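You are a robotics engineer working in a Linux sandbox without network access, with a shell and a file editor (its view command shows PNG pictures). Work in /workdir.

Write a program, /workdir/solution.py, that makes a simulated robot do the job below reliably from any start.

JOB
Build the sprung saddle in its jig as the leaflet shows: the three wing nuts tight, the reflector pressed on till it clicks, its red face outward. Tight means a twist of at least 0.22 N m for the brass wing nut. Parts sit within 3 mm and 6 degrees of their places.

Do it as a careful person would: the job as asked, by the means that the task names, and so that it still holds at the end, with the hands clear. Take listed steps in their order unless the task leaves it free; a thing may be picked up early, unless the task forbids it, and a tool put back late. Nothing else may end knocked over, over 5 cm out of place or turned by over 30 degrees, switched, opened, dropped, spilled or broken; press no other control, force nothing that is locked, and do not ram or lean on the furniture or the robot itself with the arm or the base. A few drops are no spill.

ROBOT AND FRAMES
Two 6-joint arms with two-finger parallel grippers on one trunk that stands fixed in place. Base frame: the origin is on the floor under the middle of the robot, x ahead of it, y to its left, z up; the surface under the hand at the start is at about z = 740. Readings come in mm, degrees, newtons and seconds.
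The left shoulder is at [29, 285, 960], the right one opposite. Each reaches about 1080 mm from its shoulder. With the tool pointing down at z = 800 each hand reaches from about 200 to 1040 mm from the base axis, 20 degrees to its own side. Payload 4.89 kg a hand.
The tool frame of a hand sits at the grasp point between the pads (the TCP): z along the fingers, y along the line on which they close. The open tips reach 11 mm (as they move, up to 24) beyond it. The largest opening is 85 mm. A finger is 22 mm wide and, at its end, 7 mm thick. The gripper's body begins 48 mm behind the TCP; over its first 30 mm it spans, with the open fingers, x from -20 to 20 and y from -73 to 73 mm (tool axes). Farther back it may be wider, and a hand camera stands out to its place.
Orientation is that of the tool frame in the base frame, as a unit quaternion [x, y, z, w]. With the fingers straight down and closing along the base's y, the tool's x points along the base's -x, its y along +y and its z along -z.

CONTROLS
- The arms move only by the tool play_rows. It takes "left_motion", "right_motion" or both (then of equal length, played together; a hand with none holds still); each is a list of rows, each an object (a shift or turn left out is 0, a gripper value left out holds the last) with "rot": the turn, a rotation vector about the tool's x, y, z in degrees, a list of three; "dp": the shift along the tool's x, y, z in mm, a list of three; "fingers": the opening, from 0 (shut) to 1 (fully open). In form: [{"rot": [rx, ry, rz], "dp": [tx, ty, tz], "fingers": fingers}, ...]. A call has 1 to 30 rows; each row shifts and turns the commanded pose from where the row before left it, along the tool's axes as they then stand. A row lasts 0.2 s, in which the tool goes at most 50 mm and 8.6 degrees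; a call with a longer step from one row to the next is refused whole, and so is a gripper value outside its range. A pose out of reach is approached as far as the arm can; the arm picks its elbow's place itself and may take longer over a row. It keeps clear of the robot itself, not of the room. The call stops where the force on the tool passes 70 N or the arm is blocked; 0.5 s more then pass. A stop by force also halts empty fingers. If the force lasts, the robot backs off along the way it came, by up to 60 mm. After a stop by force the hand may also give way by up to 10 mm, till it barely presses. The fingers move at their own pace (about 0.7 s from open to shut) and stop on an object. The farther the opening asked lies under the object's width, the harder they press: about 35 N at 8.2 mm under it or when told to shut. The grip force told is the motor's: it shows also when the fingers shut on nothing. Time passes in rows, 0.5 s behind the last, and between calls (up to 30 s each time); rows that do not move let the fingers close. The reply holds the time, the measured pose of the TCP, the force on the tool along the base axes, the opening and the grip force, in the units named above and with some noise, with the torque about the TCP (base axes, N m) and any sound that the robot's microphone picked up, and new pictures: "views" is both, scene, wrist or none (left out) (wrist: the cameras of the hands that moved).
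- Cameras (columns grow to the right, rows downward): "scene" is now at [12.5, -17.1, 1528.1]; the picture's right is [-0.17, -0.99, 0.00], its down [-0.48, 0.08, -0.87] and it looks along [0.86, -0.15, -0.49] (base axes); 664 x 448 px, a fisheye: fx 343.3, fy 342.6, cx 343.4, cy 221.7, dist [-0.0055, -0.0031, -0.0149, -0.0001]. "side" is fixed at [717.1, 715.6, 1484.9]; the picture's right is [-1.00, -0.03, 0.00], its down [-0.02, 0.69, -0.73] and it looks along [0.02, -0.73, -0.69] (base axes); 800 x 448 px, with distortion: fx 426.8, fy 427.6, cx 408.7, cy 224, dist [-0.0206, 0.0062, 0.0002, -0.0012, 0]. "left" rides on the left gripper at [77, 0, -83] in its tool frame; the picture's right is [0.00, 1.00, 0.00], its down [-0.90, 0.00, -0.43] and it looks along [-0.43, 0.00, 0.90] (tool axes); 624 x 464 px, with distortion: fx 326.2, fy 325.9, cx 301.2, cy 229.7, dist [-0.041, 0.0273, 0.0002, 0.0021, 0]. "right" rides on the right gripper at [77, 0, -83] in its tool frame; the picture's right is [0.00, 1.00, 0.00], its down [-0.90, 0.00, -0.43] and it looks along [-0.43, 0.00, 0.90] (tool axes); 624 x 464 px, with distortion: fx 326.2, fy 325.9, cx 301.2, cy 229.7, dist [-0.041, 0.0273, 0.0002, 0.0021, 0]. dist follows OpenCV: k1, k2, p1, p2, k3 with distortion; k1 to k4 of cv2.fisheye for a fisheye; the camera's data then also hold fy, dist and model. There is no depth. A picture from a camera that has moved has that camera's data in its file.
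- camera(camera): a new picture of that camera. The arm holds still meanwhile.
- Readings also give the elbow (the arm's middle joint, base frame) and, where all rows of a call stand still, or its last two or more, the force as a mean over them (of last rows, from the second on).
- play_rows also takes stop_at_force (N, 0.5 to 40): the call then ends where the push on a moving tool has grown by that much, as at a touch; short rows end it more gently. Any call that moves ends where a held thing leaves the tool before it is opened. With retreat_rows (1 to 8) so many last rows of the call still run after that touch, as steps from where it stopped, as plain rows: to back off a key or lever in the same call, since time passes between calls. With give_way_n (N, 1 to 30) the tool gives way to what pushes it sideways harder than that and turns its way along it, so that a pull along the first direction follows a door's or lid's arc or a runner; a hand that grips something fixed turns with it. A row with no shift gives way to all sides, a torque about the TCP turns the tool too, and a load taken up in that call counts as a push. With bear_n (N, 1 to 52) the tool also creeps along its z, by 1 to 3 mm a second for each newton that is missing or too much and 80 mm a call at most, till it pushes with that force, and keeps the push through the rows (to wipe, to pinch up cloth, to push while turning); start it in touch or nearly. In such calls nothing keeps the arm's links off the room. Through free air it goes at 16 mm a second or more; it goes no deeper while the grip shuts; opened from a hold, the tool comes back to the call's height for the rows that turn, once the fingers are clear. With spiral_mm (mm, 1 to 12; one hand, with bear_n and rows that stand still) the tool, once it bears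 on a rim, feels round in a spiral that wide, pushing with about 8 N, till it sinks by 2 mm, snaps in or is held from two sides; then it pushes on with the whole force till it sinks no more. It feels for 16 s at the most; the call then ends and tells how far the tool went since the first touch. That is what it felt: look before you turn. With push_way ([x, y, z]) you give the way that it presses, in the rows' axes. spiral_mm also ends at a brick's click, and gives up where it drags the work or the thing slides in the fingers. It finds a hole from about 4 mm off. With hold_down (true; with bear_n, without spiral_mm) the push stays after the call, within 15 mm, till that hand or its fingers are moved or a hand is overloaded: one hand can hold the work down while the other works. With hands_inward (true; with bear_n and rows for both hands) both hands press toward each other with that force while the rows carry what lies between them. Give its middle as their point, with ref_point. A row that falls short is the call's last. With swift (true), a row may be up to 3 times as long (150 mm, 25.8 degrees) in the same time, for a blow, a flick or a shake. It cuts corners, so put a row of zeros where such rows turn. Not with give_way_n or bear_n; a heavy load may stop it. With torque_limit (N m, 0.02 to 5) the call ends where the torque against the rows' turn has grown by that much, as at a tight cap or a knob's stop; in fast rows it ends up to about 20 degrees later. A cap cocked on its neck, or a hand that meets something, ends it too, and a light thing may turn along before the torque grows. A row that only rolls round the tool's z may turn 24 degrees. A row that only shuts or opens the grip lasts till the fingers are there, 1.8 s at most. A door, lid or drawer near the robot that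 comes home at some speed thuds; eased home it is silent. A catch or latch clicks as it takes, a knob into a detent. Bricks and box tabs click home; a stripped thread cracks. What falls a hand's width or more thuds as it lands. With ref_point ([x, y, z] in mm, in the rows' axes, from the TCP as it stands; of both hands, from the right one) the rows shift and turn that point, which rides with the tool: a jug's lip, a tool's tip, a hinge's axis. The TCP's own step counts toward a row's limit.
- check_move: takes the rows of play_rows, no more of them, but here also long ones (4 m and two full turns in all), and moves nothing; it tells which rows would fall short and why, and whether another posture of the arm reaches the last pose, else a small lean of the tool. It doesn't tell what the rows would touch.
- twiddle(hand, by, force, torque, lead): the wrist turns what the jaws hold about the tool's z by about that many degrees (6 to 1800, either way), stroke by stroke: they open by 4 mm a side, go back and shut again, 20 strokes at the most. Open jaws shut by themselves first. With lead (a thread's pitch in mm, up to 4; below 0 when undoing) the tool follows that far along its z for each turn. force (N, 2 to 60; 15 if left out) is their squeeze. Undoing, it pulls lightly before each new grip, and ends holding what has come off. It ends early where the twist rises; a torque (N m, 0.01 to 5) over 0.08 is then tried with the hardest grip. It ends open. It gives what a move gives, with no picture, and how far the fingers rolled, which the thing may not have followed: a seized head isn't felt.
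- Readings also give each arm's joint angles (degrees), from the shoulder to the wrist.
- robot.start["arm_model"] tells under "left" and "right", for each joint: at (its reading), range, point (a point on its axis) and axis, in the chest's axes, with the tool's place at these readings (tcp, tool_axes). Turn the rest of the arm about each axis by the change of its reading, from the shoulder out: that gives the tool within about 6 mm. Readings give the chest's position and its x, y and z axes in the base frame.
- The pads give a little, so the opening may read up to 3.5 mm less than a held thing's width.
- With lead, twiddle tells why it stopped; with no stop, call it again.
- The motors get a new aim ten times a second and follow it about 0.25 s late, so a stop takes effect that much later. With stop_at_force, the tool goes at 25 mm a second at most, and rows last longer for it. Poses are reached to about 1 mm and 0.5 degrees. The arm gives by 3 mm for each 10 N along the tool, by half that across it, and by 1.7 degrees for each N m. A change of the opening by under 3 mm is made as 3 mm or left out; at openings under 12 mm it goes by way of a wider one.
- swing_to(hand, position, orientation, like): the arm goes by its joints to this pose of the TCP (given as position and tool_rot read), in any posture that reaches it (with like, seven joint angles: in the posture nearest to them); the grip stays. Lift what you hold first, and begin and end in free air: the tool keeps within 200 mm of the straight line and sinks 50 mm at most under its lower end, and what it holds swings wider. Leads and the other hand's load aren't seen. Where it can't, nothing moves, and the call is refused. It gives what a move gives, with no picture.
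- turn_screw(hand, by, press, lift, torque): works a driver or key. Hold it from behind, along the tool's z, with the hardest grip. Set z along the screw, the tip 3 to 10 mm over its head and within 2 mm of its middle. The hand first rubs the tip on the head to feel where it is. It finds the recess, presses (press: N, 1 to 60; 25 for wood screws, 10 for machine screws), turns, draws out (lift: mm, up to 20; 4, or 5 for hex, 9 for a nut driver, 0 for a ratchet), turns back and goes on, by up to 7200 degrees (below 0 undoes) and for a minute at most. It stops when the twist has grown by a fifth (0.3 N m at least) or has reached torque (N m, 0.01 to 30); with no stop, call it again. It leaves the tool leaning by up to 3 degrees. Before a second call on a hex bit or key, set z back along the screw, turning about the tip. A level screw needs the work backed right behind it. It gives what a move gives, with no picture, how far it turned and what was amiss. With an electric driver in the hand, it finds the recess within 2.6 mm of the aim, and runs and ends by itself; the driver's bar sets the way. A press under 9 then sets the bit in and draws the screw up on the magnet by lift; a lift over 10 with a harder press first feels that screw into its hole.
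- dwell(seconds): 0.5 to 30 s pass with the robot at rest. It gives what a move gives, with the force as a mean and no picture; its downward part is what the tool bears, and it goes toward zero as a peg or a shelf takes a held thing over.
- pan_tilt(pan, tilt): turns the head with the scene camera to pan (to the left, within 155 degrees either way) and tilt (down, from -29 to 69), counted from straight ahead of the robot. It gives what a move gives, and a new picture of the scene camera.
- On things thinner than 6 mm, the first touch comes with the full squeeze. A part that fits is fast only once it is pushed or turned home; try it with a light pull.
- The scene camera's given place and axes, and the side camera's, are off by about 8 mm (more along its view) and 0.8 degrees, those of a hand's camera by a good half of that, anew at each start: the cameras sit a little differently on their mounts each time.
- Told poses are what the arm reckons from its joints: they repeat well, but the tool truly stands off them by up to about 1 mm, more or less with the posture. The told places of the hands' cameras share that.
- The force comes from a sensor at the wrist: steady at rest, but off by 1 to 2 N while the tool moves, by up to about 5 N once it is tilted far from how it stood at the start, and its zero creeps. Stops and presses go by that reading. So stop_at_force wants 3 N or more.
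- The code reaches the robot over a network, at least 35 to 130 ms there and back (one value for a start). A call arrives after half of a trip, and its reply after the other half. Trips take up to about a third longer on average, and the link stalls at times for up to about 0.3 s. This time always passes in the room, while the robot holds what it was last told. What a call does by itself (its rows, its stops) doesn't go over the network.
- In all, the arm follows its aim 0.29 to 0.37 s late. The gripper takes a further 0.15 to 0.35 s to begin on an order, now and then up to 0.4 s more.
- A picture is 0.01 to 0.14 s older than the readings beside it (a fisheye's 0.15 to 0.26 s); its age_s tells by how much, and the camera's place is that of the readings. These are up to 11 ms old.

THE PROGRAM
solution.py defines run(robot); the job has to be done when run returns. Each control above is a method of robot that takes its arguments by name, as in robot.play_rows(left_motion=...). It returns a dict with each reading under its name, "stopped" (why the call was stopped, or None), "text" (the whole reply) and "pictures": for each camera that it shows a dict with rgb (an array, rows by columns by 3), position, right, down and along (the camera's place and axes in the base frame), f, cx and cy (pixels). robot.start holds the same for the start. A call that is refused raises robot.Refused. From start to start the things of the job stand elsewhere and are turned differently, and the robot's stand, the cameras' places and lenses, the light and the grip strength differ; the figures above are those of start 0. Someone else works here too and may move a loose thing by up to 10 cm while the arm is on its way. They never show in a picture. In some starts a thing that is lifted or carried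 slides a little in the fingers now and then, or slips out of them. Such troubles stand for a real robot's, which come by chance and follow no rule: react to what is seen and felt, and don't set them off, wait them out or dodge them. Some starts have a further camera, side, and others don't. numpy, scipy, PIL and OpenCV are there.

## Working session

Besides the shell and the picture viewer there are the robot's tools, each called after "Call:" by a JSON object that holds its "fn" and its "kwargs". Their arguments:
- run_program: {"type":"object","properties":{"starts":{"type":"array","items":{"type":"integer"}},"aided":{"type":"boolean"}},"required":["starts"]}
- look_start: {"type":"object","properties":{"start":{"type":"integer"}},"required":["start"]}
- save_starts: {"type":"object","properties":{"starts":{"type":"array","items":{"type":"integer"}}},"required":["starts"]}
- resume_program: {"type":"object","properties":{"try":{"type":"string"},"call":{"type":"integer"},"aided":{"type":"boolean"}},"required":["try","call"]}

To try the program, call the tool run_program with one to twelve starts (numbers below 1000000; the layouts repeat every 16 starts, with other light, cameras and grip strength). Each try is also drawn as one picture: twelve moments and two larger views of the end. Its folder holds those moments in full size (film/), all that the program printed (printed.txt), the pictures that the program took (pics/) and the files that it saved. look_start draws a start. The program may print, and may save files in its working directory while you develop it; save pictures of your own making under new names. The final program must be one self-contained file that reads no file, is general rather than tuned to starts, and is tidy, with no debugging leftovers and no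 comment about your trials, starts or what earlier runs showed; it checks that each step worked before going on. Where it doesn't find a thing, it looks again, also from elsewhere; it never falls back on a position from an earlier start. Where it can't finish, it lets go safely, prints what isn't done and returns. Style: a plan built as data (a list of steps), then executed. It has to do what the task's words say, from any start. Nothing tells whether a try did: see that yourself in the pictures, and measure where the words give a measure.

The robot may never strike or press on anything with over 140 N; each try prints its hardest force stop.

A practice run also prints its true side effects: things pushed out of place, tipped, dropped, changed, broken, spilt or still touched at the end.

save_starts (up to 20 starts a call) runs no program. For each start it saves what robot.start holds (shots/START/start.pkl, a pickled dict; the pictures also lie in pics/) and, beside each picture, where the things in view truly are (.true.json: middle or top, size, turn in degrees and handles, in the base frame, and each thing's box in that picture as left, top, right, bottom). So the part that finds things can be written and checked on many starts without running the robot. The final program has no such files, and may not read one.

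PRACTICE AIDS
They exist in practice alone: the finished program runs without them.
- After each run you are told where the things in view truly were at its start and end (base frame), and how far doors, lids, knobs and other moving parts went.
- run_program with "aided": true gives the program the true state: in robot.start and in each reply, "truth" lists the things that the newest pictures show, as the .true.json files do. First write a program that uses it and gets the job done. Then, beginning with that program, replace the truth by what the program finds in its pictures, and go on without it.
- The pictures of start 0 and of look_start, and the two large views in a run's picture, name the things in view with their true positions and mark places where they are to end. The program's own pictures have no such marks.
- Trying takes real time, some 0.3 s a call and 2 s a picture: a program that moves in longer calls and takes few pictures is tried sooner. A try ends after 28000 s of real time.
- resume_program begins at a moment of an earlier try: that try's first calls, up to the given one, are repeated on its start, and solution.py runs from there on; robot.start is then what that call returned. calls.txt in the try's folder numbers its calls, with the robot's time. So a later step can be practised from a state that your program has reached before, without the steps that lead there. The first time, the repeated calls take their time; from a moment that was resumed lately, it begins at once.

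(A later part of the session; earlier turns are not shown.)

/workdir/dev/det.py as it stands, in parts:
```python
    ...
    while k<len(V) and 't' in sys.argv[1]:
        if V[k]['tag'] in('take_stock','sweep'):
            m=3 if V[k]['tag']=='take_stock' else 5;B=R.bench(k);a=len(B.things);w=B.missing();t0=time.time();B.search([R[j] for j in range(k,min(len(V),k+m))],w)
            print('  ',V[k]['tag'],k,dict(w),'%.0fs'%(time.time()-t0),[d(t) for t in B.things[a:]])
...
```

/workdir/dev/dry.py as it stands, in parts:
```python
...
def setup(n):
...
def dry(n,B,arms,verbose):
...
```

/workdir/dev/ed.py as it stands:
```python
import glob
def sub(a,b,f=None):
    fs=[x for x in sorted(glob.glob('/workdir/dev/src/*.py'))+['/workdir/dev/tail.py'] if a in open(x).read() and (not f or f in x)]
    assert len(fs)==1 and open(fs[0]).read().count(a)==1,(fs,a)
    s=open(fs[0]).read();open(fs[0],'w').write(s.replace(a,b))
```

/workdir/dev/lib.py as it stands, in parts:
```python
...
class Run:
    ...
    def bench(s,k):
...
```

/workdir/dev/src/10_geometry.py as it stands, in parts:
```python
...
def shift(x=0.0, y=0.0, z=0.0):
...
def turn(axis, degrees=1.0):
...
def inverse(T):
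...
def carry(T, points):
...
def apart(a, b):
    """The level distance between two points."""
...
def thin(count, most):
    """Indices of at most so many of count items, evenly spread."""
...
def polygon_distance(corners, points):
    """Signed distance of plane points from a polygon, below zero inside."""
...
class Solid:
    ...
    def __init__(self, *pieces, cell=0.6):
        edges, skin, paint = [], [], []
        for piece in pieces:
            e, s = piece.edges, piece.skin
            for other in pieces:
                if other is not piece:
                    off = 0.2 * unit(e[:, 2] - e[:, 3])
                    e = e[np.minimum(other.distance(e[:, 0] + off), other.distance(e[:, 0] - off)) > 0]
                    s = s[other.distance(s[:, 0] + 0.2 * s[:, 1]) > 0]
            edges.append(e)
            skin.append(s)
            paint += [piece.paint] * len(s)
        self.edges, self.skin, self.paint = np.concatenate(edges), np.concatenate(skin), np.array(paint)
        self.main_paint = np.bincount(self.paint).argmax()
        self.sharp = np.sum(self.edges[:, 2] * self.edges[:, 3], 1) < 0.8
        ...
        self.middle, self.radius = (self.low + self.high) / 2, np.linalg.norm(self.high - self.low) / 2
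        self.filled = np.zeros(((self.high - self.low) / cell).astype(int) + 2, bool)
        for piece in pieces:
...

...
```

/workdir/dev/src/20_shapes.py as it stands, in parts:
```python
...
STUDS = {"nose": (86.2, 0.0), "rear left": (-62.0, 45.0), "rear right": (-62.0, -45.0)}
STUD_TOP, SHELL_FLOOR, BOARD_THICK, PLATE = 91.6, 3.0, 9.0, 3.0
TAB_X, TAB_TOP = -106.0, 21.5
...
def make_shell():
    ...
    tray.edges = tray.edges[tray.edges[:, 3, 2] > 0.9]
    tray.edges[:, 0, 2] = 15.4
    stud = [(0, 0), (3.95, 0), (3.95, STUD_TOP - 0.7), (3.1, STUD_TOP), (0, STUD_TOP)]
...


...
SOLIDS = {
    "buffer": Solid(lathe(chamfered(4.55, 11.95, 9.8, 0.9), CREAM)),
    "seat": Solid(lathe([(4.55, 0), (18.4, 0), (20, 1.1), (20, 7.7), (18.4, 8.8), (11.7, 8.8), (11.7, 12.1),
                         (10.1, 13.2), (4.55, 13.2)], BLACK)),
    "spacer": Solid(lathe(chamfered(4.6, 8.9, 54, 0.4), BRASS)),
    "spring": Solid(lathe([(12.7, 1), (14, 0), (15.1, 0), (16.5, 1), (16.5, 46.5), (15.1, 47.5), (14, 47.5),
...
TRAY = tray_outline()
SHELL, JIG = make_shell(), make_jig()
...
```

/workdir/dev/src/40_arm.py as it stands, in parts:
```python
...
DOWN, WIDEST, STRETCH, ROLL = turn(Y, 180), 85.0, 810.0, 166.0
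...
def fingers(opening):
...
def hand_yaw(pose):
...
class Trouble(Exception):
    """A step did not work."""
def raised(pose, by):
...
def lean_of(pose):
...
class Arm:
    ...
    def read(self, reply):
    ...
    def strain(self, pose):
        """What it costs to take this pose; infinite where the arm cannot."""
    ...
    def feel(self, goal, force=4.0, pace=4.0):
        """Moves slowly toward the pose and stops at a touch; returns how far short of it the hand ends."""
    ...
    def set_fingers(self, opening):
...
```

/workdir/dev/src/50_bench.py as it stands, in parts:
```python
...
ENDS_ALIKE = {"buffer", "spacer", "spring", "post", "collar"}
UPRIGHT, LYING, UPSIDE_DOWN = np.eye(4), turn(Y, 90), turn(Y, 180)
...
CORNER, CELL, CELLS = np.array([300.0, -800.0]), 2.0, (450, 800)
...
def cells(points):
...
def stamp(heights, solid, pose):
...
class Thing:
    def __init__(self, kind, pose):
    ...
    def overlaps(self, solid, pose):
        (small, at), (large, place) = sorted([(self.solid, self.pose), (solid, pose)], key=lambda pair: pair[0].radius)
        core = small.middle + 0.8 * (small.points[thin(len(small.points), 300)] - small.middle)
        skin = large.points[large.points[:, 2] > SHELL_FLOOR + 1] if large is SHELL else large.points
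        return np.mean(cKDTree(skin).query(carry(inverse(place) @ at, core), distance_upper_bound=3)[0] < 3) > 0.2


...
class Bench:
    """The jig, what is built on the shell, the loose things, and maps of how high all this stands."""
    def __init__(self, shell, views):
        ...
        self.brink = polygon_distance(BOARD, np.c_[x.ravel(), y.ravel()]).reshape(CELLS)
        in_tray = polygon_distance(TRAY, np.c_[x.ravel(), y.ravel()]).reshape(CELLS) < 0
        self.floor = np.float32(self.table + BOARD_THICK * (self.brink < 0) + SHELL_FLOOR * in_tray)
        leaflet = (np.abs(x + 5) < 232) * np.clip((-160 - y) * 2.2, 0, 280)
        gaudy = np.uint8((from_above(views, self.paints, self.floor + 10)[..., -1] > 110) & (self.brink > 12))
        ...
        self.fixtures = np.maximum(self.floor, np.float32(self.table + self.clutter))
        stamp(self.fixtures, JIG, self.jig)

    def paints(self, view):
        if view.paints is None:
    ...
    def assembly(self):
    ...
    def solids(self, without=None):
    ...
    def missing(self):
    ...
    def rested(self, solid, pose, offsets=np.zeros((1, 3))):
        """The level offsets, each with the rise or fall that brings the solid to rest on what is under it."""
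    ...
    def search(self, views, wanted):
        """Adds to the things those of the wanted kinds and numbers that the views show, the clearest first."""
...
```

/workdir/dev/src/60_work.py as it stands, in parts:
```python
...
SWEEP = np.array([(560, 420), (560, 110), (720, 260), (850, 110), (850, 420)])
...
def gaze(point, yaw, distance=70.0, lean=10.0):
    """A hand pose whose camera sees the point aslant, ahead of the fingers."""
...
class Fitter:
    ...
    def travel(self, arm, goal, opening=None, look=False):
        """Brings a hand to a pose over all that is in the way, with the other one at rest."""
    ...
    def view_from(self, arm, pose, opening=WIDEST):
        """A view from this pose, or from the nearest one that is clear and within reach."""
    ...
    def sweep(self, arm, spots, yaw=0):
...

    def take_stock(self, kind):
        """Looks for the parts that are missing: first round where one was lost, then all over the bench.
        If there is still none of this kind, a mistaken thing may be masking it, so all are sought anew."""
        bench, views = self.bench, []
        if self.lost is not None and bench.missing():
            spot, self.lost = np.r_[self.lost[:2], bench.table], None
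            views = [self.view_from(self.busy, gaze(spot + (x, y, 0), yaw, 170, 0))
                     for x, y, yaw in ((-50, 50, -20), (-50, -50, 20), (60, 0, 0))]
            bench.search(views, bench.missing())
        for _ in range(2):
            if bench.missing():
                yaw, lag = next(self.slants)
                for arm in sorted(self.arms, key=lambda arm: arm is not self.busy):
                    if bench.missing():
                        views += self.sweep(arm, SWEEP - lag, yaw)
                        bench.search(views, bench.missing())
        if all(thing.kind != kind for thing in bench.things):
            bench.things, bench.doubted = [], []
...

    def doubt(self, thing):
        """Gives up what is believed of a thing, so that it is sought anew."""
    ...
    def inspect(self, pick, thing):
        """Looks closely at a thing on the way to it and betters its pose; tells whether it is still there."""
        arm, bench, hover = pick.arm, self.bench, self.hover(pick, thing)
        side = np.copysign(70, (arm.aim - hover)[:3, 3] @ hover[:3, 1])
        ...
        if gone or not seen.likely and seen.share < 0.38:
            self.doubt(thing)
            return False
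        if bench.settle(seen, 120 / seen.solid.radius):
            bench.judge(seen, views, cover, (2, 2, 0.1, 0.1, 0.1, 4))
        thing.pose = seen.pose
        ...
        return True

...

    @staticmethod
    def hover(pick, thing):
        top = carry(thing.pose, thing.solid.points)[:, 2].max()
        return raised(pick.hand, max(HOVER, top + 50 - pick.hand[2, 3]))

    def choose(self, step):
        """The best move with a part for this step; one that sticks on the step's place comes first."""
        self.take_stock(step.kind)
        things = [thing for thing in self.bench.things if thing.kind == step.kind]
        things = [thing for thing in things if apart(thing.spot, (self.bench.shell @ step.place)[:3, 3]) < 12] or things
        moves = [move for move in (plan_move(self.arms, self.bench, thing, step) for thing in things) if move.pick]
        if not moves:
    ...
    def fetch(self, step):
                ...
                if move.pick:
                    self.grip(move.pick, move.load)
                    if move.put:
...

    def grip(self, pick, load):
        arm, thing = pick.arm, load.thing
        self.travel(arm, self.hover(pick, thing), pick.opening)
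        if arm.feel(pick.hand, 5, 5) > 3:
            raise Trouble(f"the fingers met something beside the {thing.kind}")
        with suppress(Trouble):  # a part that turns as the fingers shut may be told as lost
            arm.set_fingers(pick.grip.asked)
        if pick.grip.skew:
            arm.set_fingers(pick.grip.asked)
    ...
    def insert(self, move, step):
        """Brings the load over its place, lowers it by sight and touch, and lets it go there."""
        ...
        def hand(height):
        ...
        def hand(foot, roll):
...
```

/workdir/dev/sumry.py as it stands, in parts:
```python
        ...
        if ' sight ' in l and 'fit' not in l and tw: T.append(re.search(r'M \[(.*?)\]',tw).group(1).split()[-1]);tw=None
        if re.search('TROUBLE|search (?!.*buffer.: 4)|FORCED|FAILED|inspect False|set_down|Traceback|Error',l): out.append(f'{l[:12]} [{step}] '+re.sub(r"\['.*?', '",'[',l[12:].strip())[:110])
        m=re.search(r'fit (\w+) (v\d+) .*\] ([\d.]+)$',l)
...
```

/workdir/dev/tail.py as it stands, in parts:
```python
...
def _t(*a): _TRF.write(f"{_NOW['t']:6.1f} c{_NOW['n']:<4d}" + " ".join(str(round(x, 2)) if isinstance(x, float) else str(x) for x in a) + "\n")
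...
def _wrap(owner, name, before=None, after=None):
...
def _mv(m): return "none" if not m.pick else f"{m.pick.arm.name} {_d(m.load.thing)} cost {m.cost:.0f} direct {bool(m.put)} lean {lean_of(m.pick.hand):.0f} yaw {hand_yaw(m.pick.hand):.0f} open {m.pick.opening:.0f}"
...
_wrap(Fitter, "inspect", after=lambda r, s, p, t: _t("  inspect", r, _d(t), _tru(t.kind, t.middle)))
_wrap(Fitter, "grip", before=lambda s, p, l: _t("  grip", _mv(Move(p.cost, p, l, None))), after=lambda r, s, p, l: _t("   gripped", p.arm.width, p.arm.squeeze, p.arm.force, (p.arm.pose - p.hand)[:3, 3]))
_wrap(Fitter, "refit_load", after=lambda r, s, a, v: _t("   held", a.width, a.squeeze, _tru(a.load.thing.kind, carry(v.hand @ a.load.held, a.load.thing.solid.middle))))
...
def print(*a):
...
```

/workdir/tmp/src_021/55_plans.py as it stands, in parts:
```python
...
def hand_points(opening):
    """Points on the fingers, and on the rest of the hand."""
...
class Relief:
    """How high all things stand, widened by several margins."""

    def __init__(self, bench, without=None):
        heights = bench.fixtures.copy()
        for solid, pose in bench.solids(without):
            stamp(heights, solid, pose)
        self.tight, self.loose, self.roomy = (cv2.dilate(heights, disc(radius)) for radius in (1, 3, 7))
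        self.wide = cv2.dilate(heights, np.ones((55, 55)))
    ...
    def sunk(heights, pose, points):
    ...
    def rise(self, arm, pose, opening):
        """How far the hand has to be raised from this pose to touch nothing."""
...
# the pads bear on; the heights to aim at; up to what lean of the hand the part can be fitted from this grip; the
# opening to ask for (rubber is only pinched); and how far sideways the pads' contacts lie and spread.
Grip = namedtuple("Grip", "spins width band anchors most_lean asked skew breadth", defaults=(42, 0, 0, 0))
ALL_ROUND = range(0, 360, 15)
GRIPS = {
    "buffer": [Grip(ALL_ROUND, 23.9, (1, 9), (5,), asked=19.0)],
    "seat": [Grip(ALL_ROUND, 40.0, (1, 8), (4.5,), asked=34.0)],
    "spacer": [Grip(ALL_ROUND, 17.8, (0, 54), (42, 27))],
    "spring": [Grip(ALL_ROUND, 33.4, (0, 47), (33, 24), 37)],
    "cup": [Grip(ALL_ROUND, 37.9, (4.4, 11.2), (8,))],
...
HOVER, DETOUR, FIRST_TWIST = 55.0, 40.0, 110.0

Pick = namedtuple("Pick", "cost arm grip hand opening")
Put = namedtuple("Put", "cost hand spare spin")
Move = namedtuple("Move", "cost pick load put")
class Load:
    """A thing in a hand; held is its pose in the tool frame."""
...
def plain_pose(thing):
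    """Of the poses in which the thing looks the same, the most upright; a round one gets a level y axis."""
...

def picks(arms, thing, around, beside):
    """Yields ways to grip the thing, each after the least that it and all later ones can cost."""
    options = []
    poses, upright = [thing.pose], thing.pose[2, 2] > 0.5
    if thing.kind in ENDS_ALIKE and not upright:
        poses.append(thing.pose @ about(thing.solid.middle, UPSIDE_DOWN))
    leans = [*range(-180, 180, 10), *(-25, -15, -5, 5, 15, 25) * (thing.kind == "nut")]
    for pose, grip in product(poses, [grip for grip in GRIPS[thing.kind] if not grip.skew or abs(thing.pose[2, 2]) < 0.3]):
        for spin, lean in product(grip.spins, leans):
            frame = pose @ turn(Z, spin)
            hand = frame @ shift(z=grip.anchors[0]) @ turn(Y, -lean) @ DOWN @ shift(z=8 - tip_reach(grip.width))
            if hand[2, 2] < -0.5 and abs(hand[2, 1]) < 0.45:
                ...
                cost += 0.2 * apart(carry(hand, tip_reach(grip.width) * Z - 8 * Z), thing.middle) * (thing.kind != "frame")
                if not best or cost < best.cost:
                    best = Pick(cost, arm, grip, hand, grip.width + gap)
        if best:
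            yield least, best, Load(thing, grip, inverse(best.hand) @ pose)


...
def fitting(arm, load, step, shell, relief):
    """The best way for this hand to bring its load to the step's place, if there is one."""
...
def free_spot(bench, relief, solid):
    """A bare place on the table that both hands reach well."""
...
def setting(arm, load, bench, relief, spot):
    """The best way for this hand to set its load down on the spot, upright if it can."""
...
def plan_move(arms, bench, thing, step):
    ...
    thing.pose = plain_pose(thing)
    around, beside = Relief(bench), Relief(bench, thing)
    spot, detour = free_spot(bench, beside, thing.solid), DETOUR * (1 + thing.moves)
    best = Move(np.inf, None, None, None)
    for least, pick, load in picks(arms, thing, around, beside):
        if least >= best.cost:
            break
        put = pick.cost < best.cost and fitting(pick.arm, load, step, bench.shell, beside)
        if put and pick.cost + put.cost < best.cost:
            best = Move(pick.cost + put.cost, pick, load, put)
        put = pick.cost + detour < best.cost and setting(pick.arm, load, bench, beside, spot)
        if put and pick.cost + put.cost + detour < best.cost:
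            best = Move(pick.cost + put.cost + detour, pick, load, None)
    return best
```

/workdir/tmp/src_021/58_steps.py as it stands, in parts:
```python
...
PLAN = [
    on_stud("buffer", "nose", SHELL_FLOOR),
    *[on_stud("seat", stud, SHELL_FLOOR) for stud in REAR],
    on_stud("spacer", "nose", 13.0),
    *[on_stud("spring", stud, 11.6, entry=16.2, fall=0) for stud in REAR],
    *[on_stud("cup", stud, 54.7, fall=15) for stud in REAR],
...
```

View /workdir/tmp/a.png

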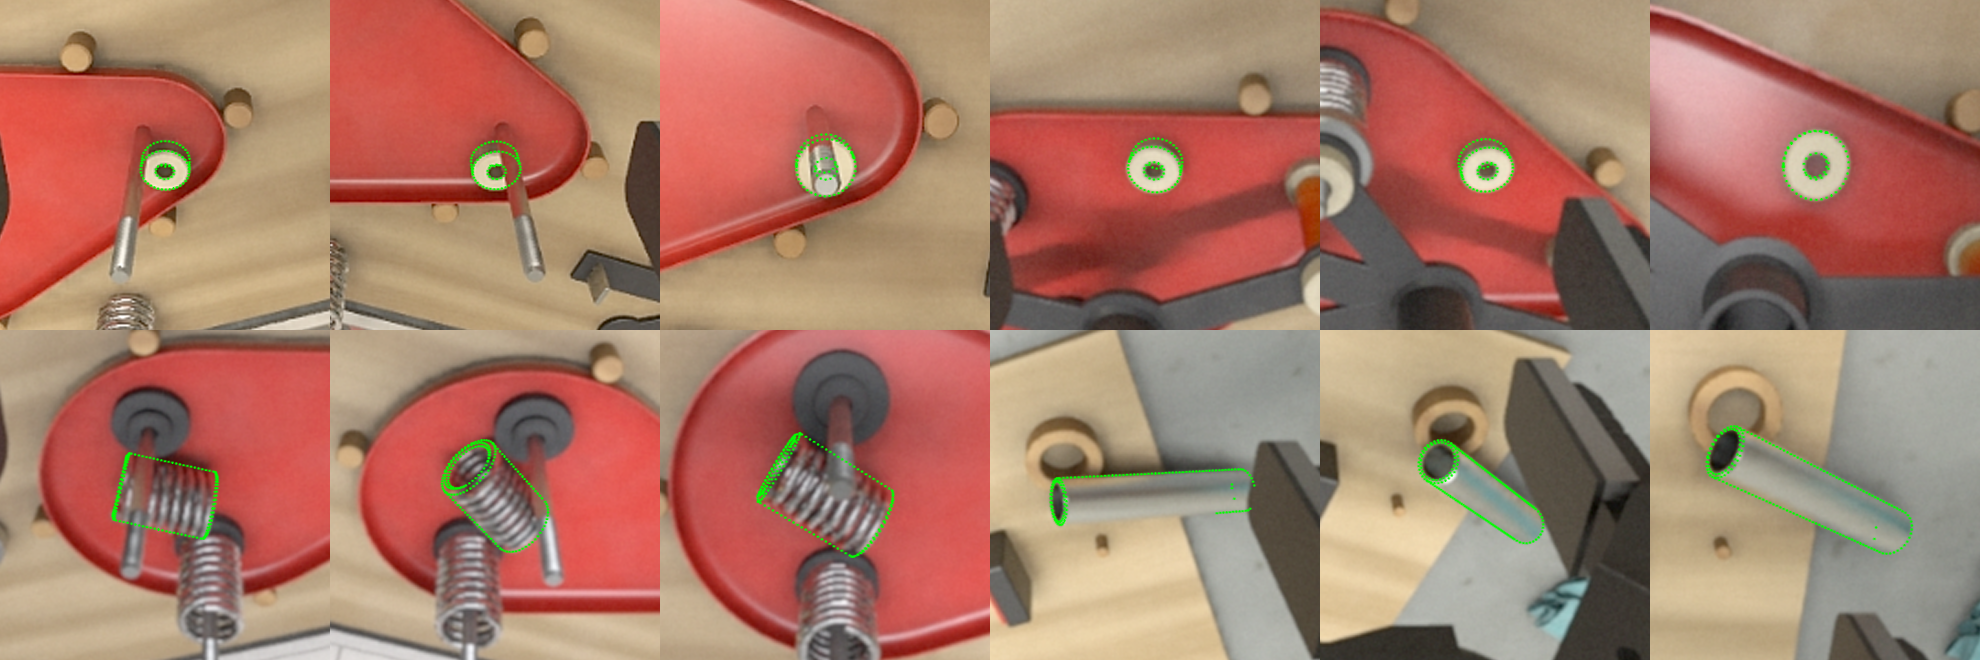

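```bash
cd /workdir && rm -rf tmp/src_023 && cp -r dev/src tmp/src_023 && cat > tmp/e.py <<'EOF'
exec(open('dev/ed.py').read())
sub('''    def __init__(self, bench, without=None):
        heights = bench.fixtures.copy()
        for solid, pose in bench.solids(without):
            stamp(heights, solid, pose)
''','''    def __init__(self, bench, without=None, saddle=True):
        heights = bench.fixtures.copy()
        for solid, pose in bench.solids(without)[0 if saddle else len(bench.assembly()):]:
            stamp(heights, solid, pose)
''')
sub('''        stamp(self.fixtures, JIG, self.jig)
''','''        stamp(self.fixtures, JIG, self.jig)
        self.fixtures[np.abs(self.rim + 1) < 2] = self.table + BOARD_THICK + RIM_TOP
''')
sub('''        in_tray = polygon_distance(TRAY, np.c_[x.ravel(), y.ravel()]).reshape(CELLS) < 0
        self.floor = np.float32(self.table + BOARD_THICK * (self.brink < 0) + SHELL_FLOOR * in_tray)
''','''        self.rim = polygon_distance(TRAY, np.c_[x.ravel(), y.ravel()]).reshape(CELLS)
        self.floor = np.float32(self.table + BOARD_THICK * (self.brink < 0) + SHELL_FLOOR * (self.rim < 0))
''')
sub("STUD_TOP, SHELL_FLOOR, BOARD_THICK, PLATE = 91.6, 3.0, 9.0, 3.0","STUD_TOP, SHELL_FLOOR, RIM_TOP, BOARD_THICK, PLATE = 91.6, 3.0, 15.4, 9.0, 3.0")
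sub("tray.edges[:, 0, 2] = 15.4","tray.edges[:, 0, 2] = RIM_TOP")
# grips by the ends
sub('''# opening to ask for (rubber is only pinched); and how far sideways the pads' contacts lie and spread.
Grip = namedtuple("Grip", "spins width band anchors most_lean asked skew breadth", defaults=(42, 0, 0, 0))
ALL_ROUND = range(0, 360, 15)
''','''# opening to ask for (rubber is only pinched); how far sideways the pads' contacts lie and spread; and the frame in
# the part that all this refers to.
Grip = namedtuple("Grip", "spins width band anchors most_lean asked skew breadth frame", defaults=(42, 0, 0, 0, UPRIGHT))
ALL_ROUND = range(0, 360, 15)
''')
sub('''Pick = namedtuple("Pick", "cost arm grip hand opening")''','''Pick = namedtuple("Pick", "cost arm grip hand opening way")  # way: the poses that lead to the grip''')
sub('''def picks(arms, thing, around, beside):
    """Yields ways to grip the thing, each after the least that it and all later ones can cost."""
    options = []
    poses, upright = [thing.pose], thing.pose[2, 2] > 0.5
''','''def end_grips(thing):
    """The grip of a round part that lies on its side by its two ends."""
    if thing.kind not in ENDS_ALIKE or abs(thing.pose[2, 2]) > 0.5:
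        return []
    radius, _, length = thing.solid.high
    return [Grip((90, 270), length, (-radius, radius), (0,), -1, frame=shift(z=length / 2) @ LYING)] * (length < WIDEST - 20)


def picks(arms, thing, grips, around, beside, approach):
    """Yields ways to grip the thing, each after the least that it and all later ones can cost.
    approach(arm, hand, grip, opening) gives the way to a grip, if there is one."""
    options = []
    poses, upright = [thing.pose], thing.pose[2, 2] > 0.5
''')
sub('''[grip for grip in GRIPS[thing.kind] if not''','''[grip for grip in grips if not''')
sub('''            frame = pose @ turn(Z, spin)
''','''            frame = pose @ grip.frame @ turn(Z, spin)
''')
sub('''                if not best or cost < best.cost:
                    best = Pick(cost, arm, grip, hand, grip.width + gap)
        if best:
            yield least, best, Load(thing, grip, inverse(best.hand) @ pose)
''','''                way = (not best or cost < best.cost) and approach(arm, hand, grip, grip.width + gap)
                if way:
                    best = Pick(cost, arm, grip, hand, grip.width + gap, way)
        if best:
            yield least, best, Load(thing, grip, inverse(best.hand) @ pose)


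def plain_picks(arms, bench, thing):
    """The grips that the hand comes straight down to."""
    top = carry(thing.pose, thing.solid.points)[:, 2].max()
    return picks(arms, thing, GRIPS[thing.kind], Relief(bench), Relief(bench, thing),
                 lambda arm, hand, *_: [raised(hand, max(HOVER, top + 50 - hand[2, 3]))])


def tight_picks(arms, bench, thing):
    """The grips on a thing that fell in among the saddle's parts, for which the hand goes in along its fingers."""
    saddle = cKDTree(np.concatenate([carry(pose, solid.points) for solid, pose in bench.assembly()]))
    relief, beside = Relief(bench, thing), Relief(bench, thing, saddle=False)
    core = carry(thing.pose, thing.solid.core)

    def near(pose, points, gap):
        return saddle.query(carry(pose, points), distance_upper_bound=gap)[0].min() < gap

    def approach(arm, hand, grip, opening):
        tips, body = map(np.concatenate, zip(hand_points(round(opening)), hand_points(round(grip.width))))
        load, way = carry(inverse(hand), core), [hand, raised(hand, 7), raised(hand, 14)]
        way += [way[-1] @ shift(z=-back) for back in range(7, 200, 7)]
        for count, pose in enumerate(way):
            if near(pose, body, 6) or near(pose, tips[tips[:, 2] < 12], 3) or arm.strain(pose) == np.inf:
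                return None
            if count and (near(pose, tips, 3) or near(pose, load, 1.5) or beside.rise(arm, pose, opening) > 0):
                return None
            if count > 8 and max(relief.rise(arm, pose, opening), relief.sunk(relief.loose, pose, load)) < -15:
                return [pose, way[2]]
        return None
    return picks(arms, thing, GRIPS[thing.kind] + end_grips(thing), Relief(bench, saddle=False), beside, approach)
''')
sub('''    around, beside = Relief(bench), Relief(bench, thing)
    spot, detour = free_spot(bench, beside, thing.solid), DETOUR * (1 + thing.moves)
    best = Move(np.inf, None, None, None)
    for least, pick, load in picks(arms, thing, around, beside):
        if least >= best.cost:
            break
        put = pick.cost < best.cost and fitting(pick.arm, load, step, bench.shell, beside)
        if put and pick.cost + put.cost < best.cost:
            best = Move(pick.cost + put.cost, pick, load, put)
        put = pick.cost + detour < best.cost and setting(pick.arm, load, bench, beside, spot)
        if put and pick.cost + put.cost + detour < best.cost:
            best = Move(pick.cost + put.cost + detour, pick, load, None)
    return best
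''','''    beside, best = Relief(bench, thing), Move(np.inf, None, None, None)
    spot, detour = free_spot(bench, beside, thing.solid), DETOUR * (1 + thing.moves)
    for source in (plain_picks, tight_picks):
        for least, pick, load in source(arms, bench, thing) if not best.pick else []:
            if least >= best.cost:
                break
            put = pick.cost < best.cost and fitting(pick.arm, load, step, bench.shell, beside)
            if put and pick.cost + put.cost < best.cost:
                best = Move(pick.cost + put.cost, pick, load, put)
            put = pick.cost + detour < best.cost and setting(pick.arm, load, bench, beside, spot)
            if put and pick.cost + put.cost + detour < best.cost:
                best = Move(pick.cost + put.cost + detour, pick, load, None)
    return best
''')
sub('''        core = small.middle + 0.8 * (small.points[thin(len(small.points), 300)] - small.middle)
''','')
sub("carry(inverse(place) @ at, core)","carry(inverse(place) @ at, small.core)")
sub('''        self.filled = np.zeros(''','''        self.core = self.middle + 0.8 * (self.points[thin(len(self.points), 300)] - self.middle)
        self.filled = np.zeros(''')
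# work
sub('''    @staticmethod
    def hover(pick, thing):
        top = carry(thing.pose, thing.solid.points)[:, 2].max()
        return raised(pick.hand, max(HOVER, top + 50 - pick.hand[2, 3]))

''','')
sub("pick.arm, self.bench, self.hover(pick, thing)","pick.arm, self.bench, pick.way[0]")
sub('''        self.travel(arm, self.hover(pick, thing), pick.opening)
        if arm.feel(pick.hand, 5, 5) > 3:
            raise Trouble(f"the fingers met something beside the {thing.kind}")
''','''        self.travel(arm, pick.way[0], pick.opening)
        self.way_out = pick.way[::-1] * (len(pick.way) > 1)
        if any(arm.feel(pose, 5, 5) > 3 for pose in [*pick.way[1:], pick.hand]):
            raise Trouble(f"the fingers met something beside the {thing.kind}")
''')
EOF
python tmp/e.py && grep -n "way_out" dev/src/*.py
```

```text
dev/src/60_work.py:208:        self.way_out = pick.way[::-1] * (len(pick.way) > 1)
```

```bash
cd /workdir && cat > tmp/e.py <<'EOF'
exec(open('dev/ed.py').read())
sub('''    def grip(self, pick, load):
        arm, thing = pick.arm, load.thing
        self.travel(arm, pick.way[0], pick.opening)
        self.way_out = pick.way[::-1] * (len(pick.way) > 1)
        if any(arm.feel(pose, 5, 5) > 3 for pose in [*pick.way[1:], pick.hand]):
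            raise Trouble(f"the fingers met something beside the {thing.kind}")
        with suppress(Trouble):  # a part that turns as the fingers shut may be told as lost
''','''    def take(self, pick, load):
        """Feels along the way to the grip and grips; a hand that went in aslant comes out the same way."""
        arm, passed = pick.arm, []
        self.travel(arm, pick.way[0], pick.opening)
        try:
            for pose in [*pick.way[1:], pick.hand]:
                passed.insert(0, arm.aim)
                if arm.feel(pose, 5, 5) > 3:
                    raise Trouble(f"the fingers met something beside the {load.thing.kind}")
            self.grip(pick, load)
        finally:
            for pose in passed if len(pick.way) > 1 else []:
                arm.feel(pose, 10, 5)

    def grip(self, pick, load):
        arm, thing = pick.arm, load.thing
        with suppress(Trouble):  # a part that turns as the fingers shut may be told as lost
''')
sub('''            self.doubt(thing)
            raise Trouble(f"the fingers did not close on the {thing.kind}")
''','''            self.doubt(thing)
            arm.set_fingers(pick.opening)
            raise Trouble(f"the fingers did not close on the {thing.kind}")
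''')
sub("self.grip(move.pick, move.load)","self.take(move.pick, move.load)")
sub('''    def take_stock(self, kind):
        """Looks for the parts that are missing: first round where one was lost, then all over the bench.
        If there is still none of this kind, a mistaken thing may be masking it, so all are sought anew."""
        bench, views = self.bench, []
        if self.lost is not None and bench.missing():
            spot, self.lost = np.r_[self.lost[:2], bench.table], None
            views = [self.view_from(self.busy, gaze(spot + (x, y, 0), yaw, 170, 0))
                     for x, y, yaw in ((-50, 50, -20), (-50, -50, 20), (60, 0, 0))]
            bench.search(views, bench.missing())
        for _ in range(2):
            if bench.missing():
                yaw, lag = next(self.slants)
                for arm in sorted(self.arms, key=lambda arm: arm is not self.busy):
                    if bench.missing():
                        views += self.sweep(arm, SWEEP - lag, yaw)
                        bench.search(views, bench.missing())
        if all(''','''    def look_round(self):
        """Yields sets of views: of where a thing was lost, into the shell, and all over the bench."""
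        if self.lost is not None:
            spot, self.lost = np.r_[self.lost[:2], self.bench.table], None
            yield [self.view_from(self.busy, gaze(spot + (x, y, 0), yaw, 170, 0))
                   for x, y, yaw in ((-50, 50, -20), (-50, -50, 20), (60, 0, 0))]
        yield [self.view_from(self.busy, gaze(self.bench.shell[:3, 3], yaw, 150, 15)) for yaw in (-65, -20, 20, 65)]
        for yaw, lag in (next(self.slants) for _ in range(2)):
            for arm in sorted(self.arms, key=lambda arm: arm is not self.busy):
                yield self.sweep(arm, SWEEP - lag, yaw)

    def take_stock(self, kind):
        """Looks for the parts that are missing. If there is still none of this kind after all the views,
        a mistaken thing may be masking it, so all are sought anew."""
        bench, views, rounds = self.bench, [], self.look_round()
        while bench.missing() and (more := next(rounds, None)):
            views += more
            bench.search(views, bench.missing())
        if all(''')
sub('''        """The best move with a part for this step; one that sticks on the step's place comes first."""''',
'''        """The best move with a part for this step; one that has come to lie on the shell goes first."""''')
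sub('''        things = [thing for thing in things if apart(thing.spot, (self.bench.shell @ step.place)[:3, 3]) < 12] or things
''','''        things = [thing for thing in things if self.bench.rim[cells(thing.spot)] < 15] or things
''')
sub('''_wrap(Fitter, "grip", before=lambda s, p, l: _t("  grip", _mv(Move(p.cost, p, l, None))), after=''','''_wrap(Fitter, "take", before=lambda s, p, l: _t("  grip", _mv(Move(p.cost, p, l, None)), "TIGHT" * (len(p.way) > 1)))
_wrap(Fitter, "grip", after=''')
s=open('dev/sumry.py').read().replace("TROUBLE|search","TIGHT|TROUBLE|search");open('dev/sumry.py','w').write(s)
s=open('dev/det.py').read().replace("'take_stock','sweep'","'take_stock','look_round','sweep'").replace("m=3 if V[k]['tag']=='take_stock' else 5","m=5 if V[k]['tag']=='sweep' else 3");open('dev/det.py','w').write(s)
EOF
python tmp/e.py
cat > tmp/tray.py <<'EOF'
exec(open('/workdir/dev/dry.py').read().split("if __name__")[0])
n=int(sys.argv[1]);B0,arms=setup(n)
G=globals();keep=G['fit'],G['from_above'];G['fit'],G['from_above']=(lambda *a:(B0.jig,)),(lambda *a:np.zeros((*CELLS,9)))
B=Bench(B0.shell,[]);G['fit'],G['from_above']=keep
rng=np.random.default_rng(0)
cases=((5,LYING),(7,UPRIGHT),(10,UPRIGHT),(14,UPRIGHT),(14,turn(X,91)@turn(Z,19)),(16,UPRIGHT),(17,LYING))
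for k,rest in [cases[int(c)] for c in sys.argv[2]]:
    step=PLAN[k];B.built=[(s.kind,s.place) for s in PLAN[:k]];print(step.name,'lying' if rest[2,2]<.5 else '',flush=True);worst=0
    for y in range(-105,106,30):
        line=''
        for x in range(-150,151,25):
            S=SOLIDS[step.kind];p=carry(B.shell,np.array([x,y,0.]));pose=shift(*p)@turn(Z,rng.uniform(0,360))@rest@shift(*-S.middle);pose=shift(*B.rested(S,pose)[0])@pose
            t=Thing(step.kind,pose);P=carry(inverse(B.shell)@pose,S.points)
            dd=polygon_distance(TRAY,P[:,:2])
            if dd.min()<0 and dd.max()>-3 or any(np.hypot(*(P[:,:2]-s).T).min()<(12 if s[1]==0 else 20) for s in STUDS.values()) or (B.fixtures[cells(carry(pose,S.points))]>B.table+16).any(): line+=' ';continue
            B.things=[t];t.pose=plain_pose(t);t0=time.time()
            line+='.' if next(plain_picks(arms,B,t),None) else 'o' if next(tight_picks(arms,B,t),None) else '#';worst=max(worst,time.time()-t0)
        print('   ',line,flush=True)
    print('  worst %.0fs'%worst)
EOF
(timeout 560 python tmp/tray.py 2 0124 > tmp/t1.txt 2>&1 &) ; timeout 560 python tmp/tray.py 2 356 > tmp/t2.txt 2>&1; sleep 5; cat tmp/t1.txt tmp/t2.txt
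```

```text
spring on the rear left stud lying
    ...   .......
    .         ...
    .          ..
      .  ....    
      .  ....    
               ..
    .         ...
    ...   .......
  worst 0s
cup on the rear left stud 
    ....  .......
    ..      . ...
    .     .    ..
      .  ....    
      .  ....    
    .     .    ..
    ..      . ...
    ....  .......
  worst 0s
buffer on the rear left stud 
    .... ........
    ..      .....
    . #  ###   ..
      o######   .
      o###ooo   .
    . #  #..   ..
    ..      .....
    .... ........
  worst 9s
nut on the rear right stud lying
    .... .#......
    ..       ....
    .    ##    #.
      #  ####   #
      ## ####   .
    .    #o    ..
    ..      # ...
    ...# ........
  worst 1s
nut on the rear right stud 
    .... ........
    ..      #....
    . #  ###   ..
      o  ####   .
      ## ####   .
    . o  o.    ..
    ..     ......
    .... ........
  worst 2s
collar on the socket 
    ...#  .......
    ..      . ...
    .    ##    ..
      o  ####    
      o  #ooo    
    .    #.    ..
    ..      . ...
    ....  .......
  worst 12s
reflector on the tab lying
    ..#   ...#...
    .          ..
    #          ..
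      #  ####    
      #  ####    
    .     .    ..
    .       # #..
    ...   .......
  worst 1s
```

```bash
cd /workdir && cat > tmp/tray2.py <<'EOF'
exec(open('/workdir/dev/dry.py').read().split("if __name__")[0])
B0,arms=setup(2)
G=globals();keep=G['fit'],G['from_above'];G['fit'],G['from_above']=(lambda *a:(B0.jig,)),(lambda *a:np.zeros((*CELLS,9)))
B=Bench(B0.shell,[]);G['fit'],G['from_above']=keep
print(B.shell.round(2))
for k,x,y in ((10,25,15),(10,-25,45),(10,0,15),(14,25,-15),(10,-100,15),(10,-25,-15)):
    step=PLAN[k];B.built=[(s.kind,s.place) for s in PLAN[:k]]
    S=SOLIDS[step.kind];pose=B.shell@shift(x,y,3);t=Thing(step.kind,pose);B.things=[t];t.pose=plain_pose(t)
    P=list(picks(arms,t,GRIPS[t.kind],Relief(B,saddle=False),Relief(B,t,saddle=False),lambda *a:[1]))
    saddle = cKDTree(np.concatenate([carry(pose, solid.points) for solid, pose in B.assembly()]))
    out=[]
    for _,p,l in P:
        tips,body=hand_points(round(p.opening))
        out.append((min(saddle.query(carry(p.hand,body))[0].min(),9),saddle.query(carry(p.hand,tips[tips[:,2]<12]))[0].min(),p.arm.name,round(lean_of(p.hand)),round(hand_yaw(p.hand)),p.hand[:3,2].round(1),p.hand[2,0].round(1)))
    print(step.name,x,y,len(P),Counter(o[3] for o in out))
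    for o in sorted(out,key=lambda o:-o[0])[:5]: print('   ',np.round(o[:2],1),*o[2:])
EOF
python tmp/tray2.py
```

```text
[[  0.    -1.    -0.   829.77]
 [  1.     0.    -0.   -45.22]
 [  0.    -0.     1.   749.03]
 [  0.     0.     0.     1.  ]]
buffer on the rear left stud 25 15 336 Counter({10: 80, 20: 60, 30: 52, 40: 50, 0: 44, 50: 44, 60: 6})
    [9.  8.7] left 50 -15 [ 0.7 -0.2 -0.6] -0.8
    [9.  8.7] right 50 -15 [ 0.7 -0.2 -0.6] -0.8
    [9.  8.7] right 50 165 [ 0.7 -0.2 -0.6] 0.8
    [ 4.2 10.6] left 40 -15 [ 0.6 -0.2 -0.8] -0.6
    [ 4.2 10.6] right 40 -15 [ 0.6 -0.2 -0.8] -0.6
buffer on the rear left stud -25 45 359 Counter({10: 81, 20: 72, 30: 61, 40: 54, 0: 44, 50: 41, 60: 6})
    [9.  0.8] left 40 -30 [ 0.6 -0.3 -0.8] -0.6
    [9.  0.8] right 40 -30 [ 0.6 -0.3 -0.8] -0.6
    [9.  1.1] left 50 -30 [ 0.7 -0.4 -0.6] -0.8
    [9.  0.4] left 50 -15 [ 0.7 -0.2 -0.6] -0.8
    [9.  4.8] left 50 -45 [ 0.5 -0.5 -0.6] -0.8
buffer on the rear left stud 0 15 333 Counter({10: 76, 20: 58, 30: 54, 40: 50, 0: 44, 50: 44, 60: 7})
    [1.2 8.7] right 50 150 [ 0.7 -0.4 -0.6] 0.8
    [1.2 8.7] left 50 -30 [ 0.7 -0.4 -0.6] -0.8
    [1.2 8.7] right 50 -30 [ 0.7 -0.4 -0.6] -0.8
    [ 1.2 14.4] left 0 -30 [ 0.  0. -1.] -0.0
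    [ 1.2 14.4] right 0 -30 [ 0.  0. -1.] -0.0
nut on the rear right stud 25 -15 81 Counter({5: 14, 10: 10, 0: 8, 15: 8, 20: 8, 25: 8, 30: 8, 40: 8, 50: 8, 60: 1})
    [ 0.9 12.1] left 10 90 [ 0.  -0.2 -1. ] 0.2
    [ 0.9 12.1] right 10 90 [ 0.  -0.2 -1. ] 0.2
    [ 0.8 12.1] left 10 -90 [ 0.  -0.2 -1. ] -0.2
    [ 0.8 12.1] right 10 -90 [ 0.  -0.2 -1. ] -0.2
    [ 0.7 11.7] left 25 90 [ 0.  -0.4 -0.9] 0.4
buffer on the rear left stud -100 15 275 Counter({20: 62, 10: 55, 30: 52, 40: 48, 50: 29, 0: 22, 60: 7})
    [9.  1.2] right 40 60 [ 0.3  0.6 -0.8] -0.6
    [9.  7.8] right 40 75 [ 0.2  0.6 -0.8] -0.6
    [9.  7.8] right 40 -105 [ 0.2  0.6 -0.8] 0.6
    [9.  3.9] right 50 60 [ 0.4  0.7 -0.6] -0.8
    [9.  1.2] right 40 -120 [ 0.3  0.6 -0.8] 0.6
buffer on the rear left stud -25 -15 266 Counter({10: 61, 20: 51, 30: 47, 40: 47, 50: 35, 0: 23, 60: 2})
    [1.1 9.6] right 0 90 [ 0.  0. -1.] -0.0
    [1.1 9.6] right 0 -90 [ 0.  0. -1.] 0.0
    [ 1.  14.4] right 0 -45 [ 0.  0. -1.] 0.0
    [ 1.  14.4] right 0 135 [ 0.  0. -1.] -0.0
    [ 0.9 14.5] right 10 -45 [-0.1  0.1 -1. ] 0.2
```

```bash
cd /workdir && cat > tmp/e.py <<'EOF'
exec(open('dev/ed.py').read())
sub('''    def approach(arm, hand, grip, opening):
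        tips, body = map(np.concatenate, zip(hand_points(round(opening)), hand_points(round(grip.width))))
        load, way = carry(inverse(hand), core), [hand, raised(hand, 7), raised(hand, 14)]
        way += [way[-1] @ shift(z=-back) for back in range(7, 200, 7)]
        for count, pose in enumerate(way):
            if near(pose, body, 6) or near(pose, tips[tips[:, 2] < 12], 3) or arm.strain(pose) == np.inf:
                return None
            if count and (near(pose, tips, 3) or near(pose, load, 1.5) or beside.rise(arm, pose, opening) > 0):
                return None
            if count > 8 and max(relief.rise(arm, pose, opening), relief.sunk(relief.loose, pose, load)) < -15:
                return [pose, way[2]]
        return None
''','''    def approach(arm, hand, grip, opening):
        tips, body = map(np.concatenate, zip(hand_points(round(opening)), hand_points(round(grip.width))))
        load = carry(inverse(hand), core)
        for lifted in (raised(hand, lift) for lift in (3, 14) if not near(hand, body, 5)):
            for back in range(0, 200, 7):
                pose = lifted @ shift(z=-back)
                if (near(pose, body, 5) or near(pose, tips, 2.5) or near(pose, load, 1.5) or arm.strain(pose) == np.inf
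                        or max(beside.rise(arm, pose, opening), beside.sunk(beside.tight, pose, load)) > 0):
                    break
                if back > 50 and max(relief.rise(arm, pose, opening), relief.sunk(relief.loose, pose, load)) < -15:
                    return [pose, lifted]
        return None
''')
EOF
python tmp/e.py
(timeout 560 python tmp/tray.py 2 24 > tmp/t1.txt 2>&1 &) ; timeout 560 python tmp/tray.py 2 356 > tmp/t2.txt 2>&1; sleep 15; cat tmp/t1.txt tmp/t2.txt
```

```text
buffer on the rear left stud 
    .... ........
    ..      .....
    . #  ###   ..
      o######   .
      o###ooo   .
    . #  #.    ..
    ..      .....
    .... ........
  worst 10s
nut on the rear right stud lying
    ..##  #......
    .#      . .#.
    .    ##    #.
      #  ####    
      #  ###o    
    .     #    o.
    .#      # ...
    ....  .......
  worst 1s
nut on the rear right stud 
    .... ........
    ..      #....
    . #  ###   ..
      o  ####   .
      o# ####   .
    . o  o.    ..
    ..     ......
    .... ........
  worst 3s
collar on the socket 
    ...#  .......
    ..      . ...
    .    ##    ..
      o  ####    
      o  #ooo    
    .    o.    ..
    ..      . ...
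    ....  .......
  worst 19s
reflector on the tab lying
    ..#   ...#...
    .          ..
    #          ..
      #  ####    
      #  ####    
    .     .    ..
    .       # #..
    ...   .......
  worst 2s
```

```bash
cd /workdir && cat > tmp/tray2.py <<'EOF'
exec(open('/workdir/dev/dry.py').read().split("if __name__")[0])
B0,arms=setup(2)
G=globals();keep=G['fit'],G['from_above'];G['fit'],G['from_above']=(lambda *a:(B0.jig,)),(lambda *a:np.zeros((*CELLS,9)))
B=Bench(B0.shell,[]);G['fit'],G['from_above']=keep
for k,x,y in ((10,25,15),(10,50,15),(10,-25,45),(10,0,45),(10,25,-15)):
    step=PLAN[k];B.built=[(s.kind,s.place) for s in PLAN[:k]]
    S=SOLIDS[step.kind];pose=B.shell@shift(x,y,3);t=Thing(step.kind,pose);B.things=[t];t.pose=plain_pose(t)
    bs=Relief(B,t,saddle=False);rel=Relief(B,t)
    P=list(picks(arms,t,GRIPS[t.kind],Relief(B,saddle=False),bs,lambda *a:[1]))
    saddle = cKDTree(np.concatenate([carry(pose, solid.points) for solid, pose in B.assembly()]))
    print(step.name,x,y)
    for _,p,l in P:
        tips,body=hand_points(round(p.opening));D=lambda T,Q:saddle.query(carry(T,Q))[0].min()
        if D(p.hand,body)>3 and p.arm.name=='right':
            W=[raised(p.hand,3)@shift(z=-b) for b in range(0,100,7)];load=carry(l.held,S.core)
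            print('  ',round(lean_of(p.hand)),round(hand_yaw(p.hand)),np.round([D(p.hand,body),min(D(w,body) for w in W),min(D(w,tips) for w in W),min(D(w,load) for w in W),max(bs.rise(p.arm,w,p.opening) for w in W),max(bs.sunk(bs.tight,w,load) for w in W),max(p.arm.strain(w) for w in W)],1))
EOF
python tmp/tray2.py
```

```text
buffer on the rear left stud 25 15
   40 -15 [ 4.2  3.2  5.   4.  -4.3 -4.8  0.7]
   50 -15 [12.7 12.7  5.   4.  -4.1 -4.8  0.7]
   40 165 [ 4.2  3.2  5.   4.  -4.3 -4.8  2.9]
   50 165 [12.7 12.7  5.   4.  -4.1 -4.8  3. ]
buffer on the rear left stud 50 15
   30 0 [ 3.9  2.9  0.4  4.  -4.5 -4.9  0.5]
   40 0 [11.  10.2  0.4  4.  -4.3 -4.9  0.4]
   40 -15 [ 6.3  6.2  0.5  4.  -4.3 -4.9  0.8]
   50 0 [15.1 17.8  0.8  4.  -4.1 -4.9  0.4]
   50 -15 [13.4 15.6  0.8  4.  -4.1 -4.9  0.7]
   30 180 [ 3.9  2.9  0.4  4.  -4.5 -4.9  3.2]
   50 -30 [ 5.3  5.3  0.4  4.  -4.1 -4.9  1.1]
   40 165 [ 6.3  6.2  0.5  4.  -4.3 -4.9  2.9]
   40 180 [11.  10.2  0.4  4.  -4.3 -4.9  3.2]
   50 150 [ 5.3  5.3  0.4  4.  -4.1 -4.9  2.6]
   50 165 [13.4 15.6  0.8  4.  -4.1 -4.9  2.9]
   50 180 [15.1 17.8  0.8  4.  -4.1 -4.9  3.2]
buffer on the rear left stud -25 45
   30 -30 [ 4.9  3.3  0.2  4.  -4.5 -4.8  1.1]
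   40 -15 [ 3.5  3.5  0.4  4.  -4.3 -4.8  0.7]
   40 -30 [11.4 10.   0.4  4.  -4.3 -4.8  1.1]
   40 -45 [ 6.   5.3  0.4  4.  -4.3 -4.8  1.5]
   30 150 [ 4.9  3.3  0.2  4.  -4.5 -4.8  2.6]
   50 0 [ 3.2  3.1  0.2  4.  -4.1 -4.8  0.3]
   50 -15 [12.7 11.7  0.2  4.  -4.1 -4.8  0.7]
   50 -30 [13.5 16.5  0.5  4.  -4.1 -4.8  1.1]
   40 135 [ 6.   5.3  0.4  4.  -4.3 -4.8  2.3]
   50 -45 [10.3 11.4  0.5  4.  -4.  -4.8  1.5]
   40 150 [11.4 10.   0.4  4.  -4.3 -4.8  2.6]
   40 165 [ 3.5  3.5  0.4  4.  -4.3 -4.8  3. ]
   50 135 [10.3 11.4  0.5  4.  -4.  -4.8  2.3]
   50 150 [13.5 16.5  0.5  4.  -4.1 -4.8  2.7]
   50 165 [12.7 11.7  0.2  4.  -4.1 -4.8  3. ]
   50 180 [ 3.2  3.1  0.2  4.  -4.1 -4.8  3.3]
   60 135 [10.9 13.2  0.8  4.  -3.  -4.8  2.3]
buffer on the rear left stud 0 45
   20 -30 [ 5.2  5.3  5.3  4.  -4.6 -4.8  1.1]
   30 -15 [ 4.4  2.9  5.2  4.  -4.5 -4.8  0.7]
   30 -30 [13.4 13.5  5.4  4.  -4.5 -4.8  1.1]
   20 150 [ 5.2  5.3  5.3  4.  -4.6 -4.8  2.6]
   40 -15 [10.6  9.1  5.2  4.  -4.3 -4.8  0.7]
   40 -30 [17.3 18.7  5.1  4.  -4.3 -4.8  1.1]
   40 -45 [ 5.   5.4  5.   4.  -2.9 -4.8  1.5]
   30 150 [13.4 13.5  5.4  4.  -4.5 -4.8  2.6]
   50 0 [ 3.5  3.4  5.5  4.  -2.7 -1.8  0.4]
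   30 165 [ 4.4  2.9  5.2  4.  -4.5 -4.8  2.9]
   50 -15 [16.1 18.3  4.8  4.  -3.1 -1.8  0.7]
   50 -30 [13.5 16.5  5.   4.  -3.3 -1.8  1.1]
   40 135 [ 5.   5.4  5.   4.  -2.9 -4.8  2.2]
   50 -45 [ 7.   7.6  4.6  4.  -2.7 -4.8  1.5]
   40 150 [17.3 18.7  5.1  4.  -4.3 -4.8  2.6]
   40 165 [10.6  9.1  5.2  4.  -4.3 -4.8  2.9]
   50 135 [ 7.   7.6  4.6  4.  -2.7 -4.8  2.2]
   50 150 [13.5 16.5  5.   4.  -3.3 -1.8  2.6]
   50 165 [16.1 18.3  4.8  4.  -3.1 -1.8  3. ]
   50 180 [ 3.5  3.4  5.5  4.  -2.7 -1.8  3.3]
   60 135 [ 9.5  9.6  3.5  2.3 -1.3  0.2  2.3]
buffer on the rear left stud 25 -15
```

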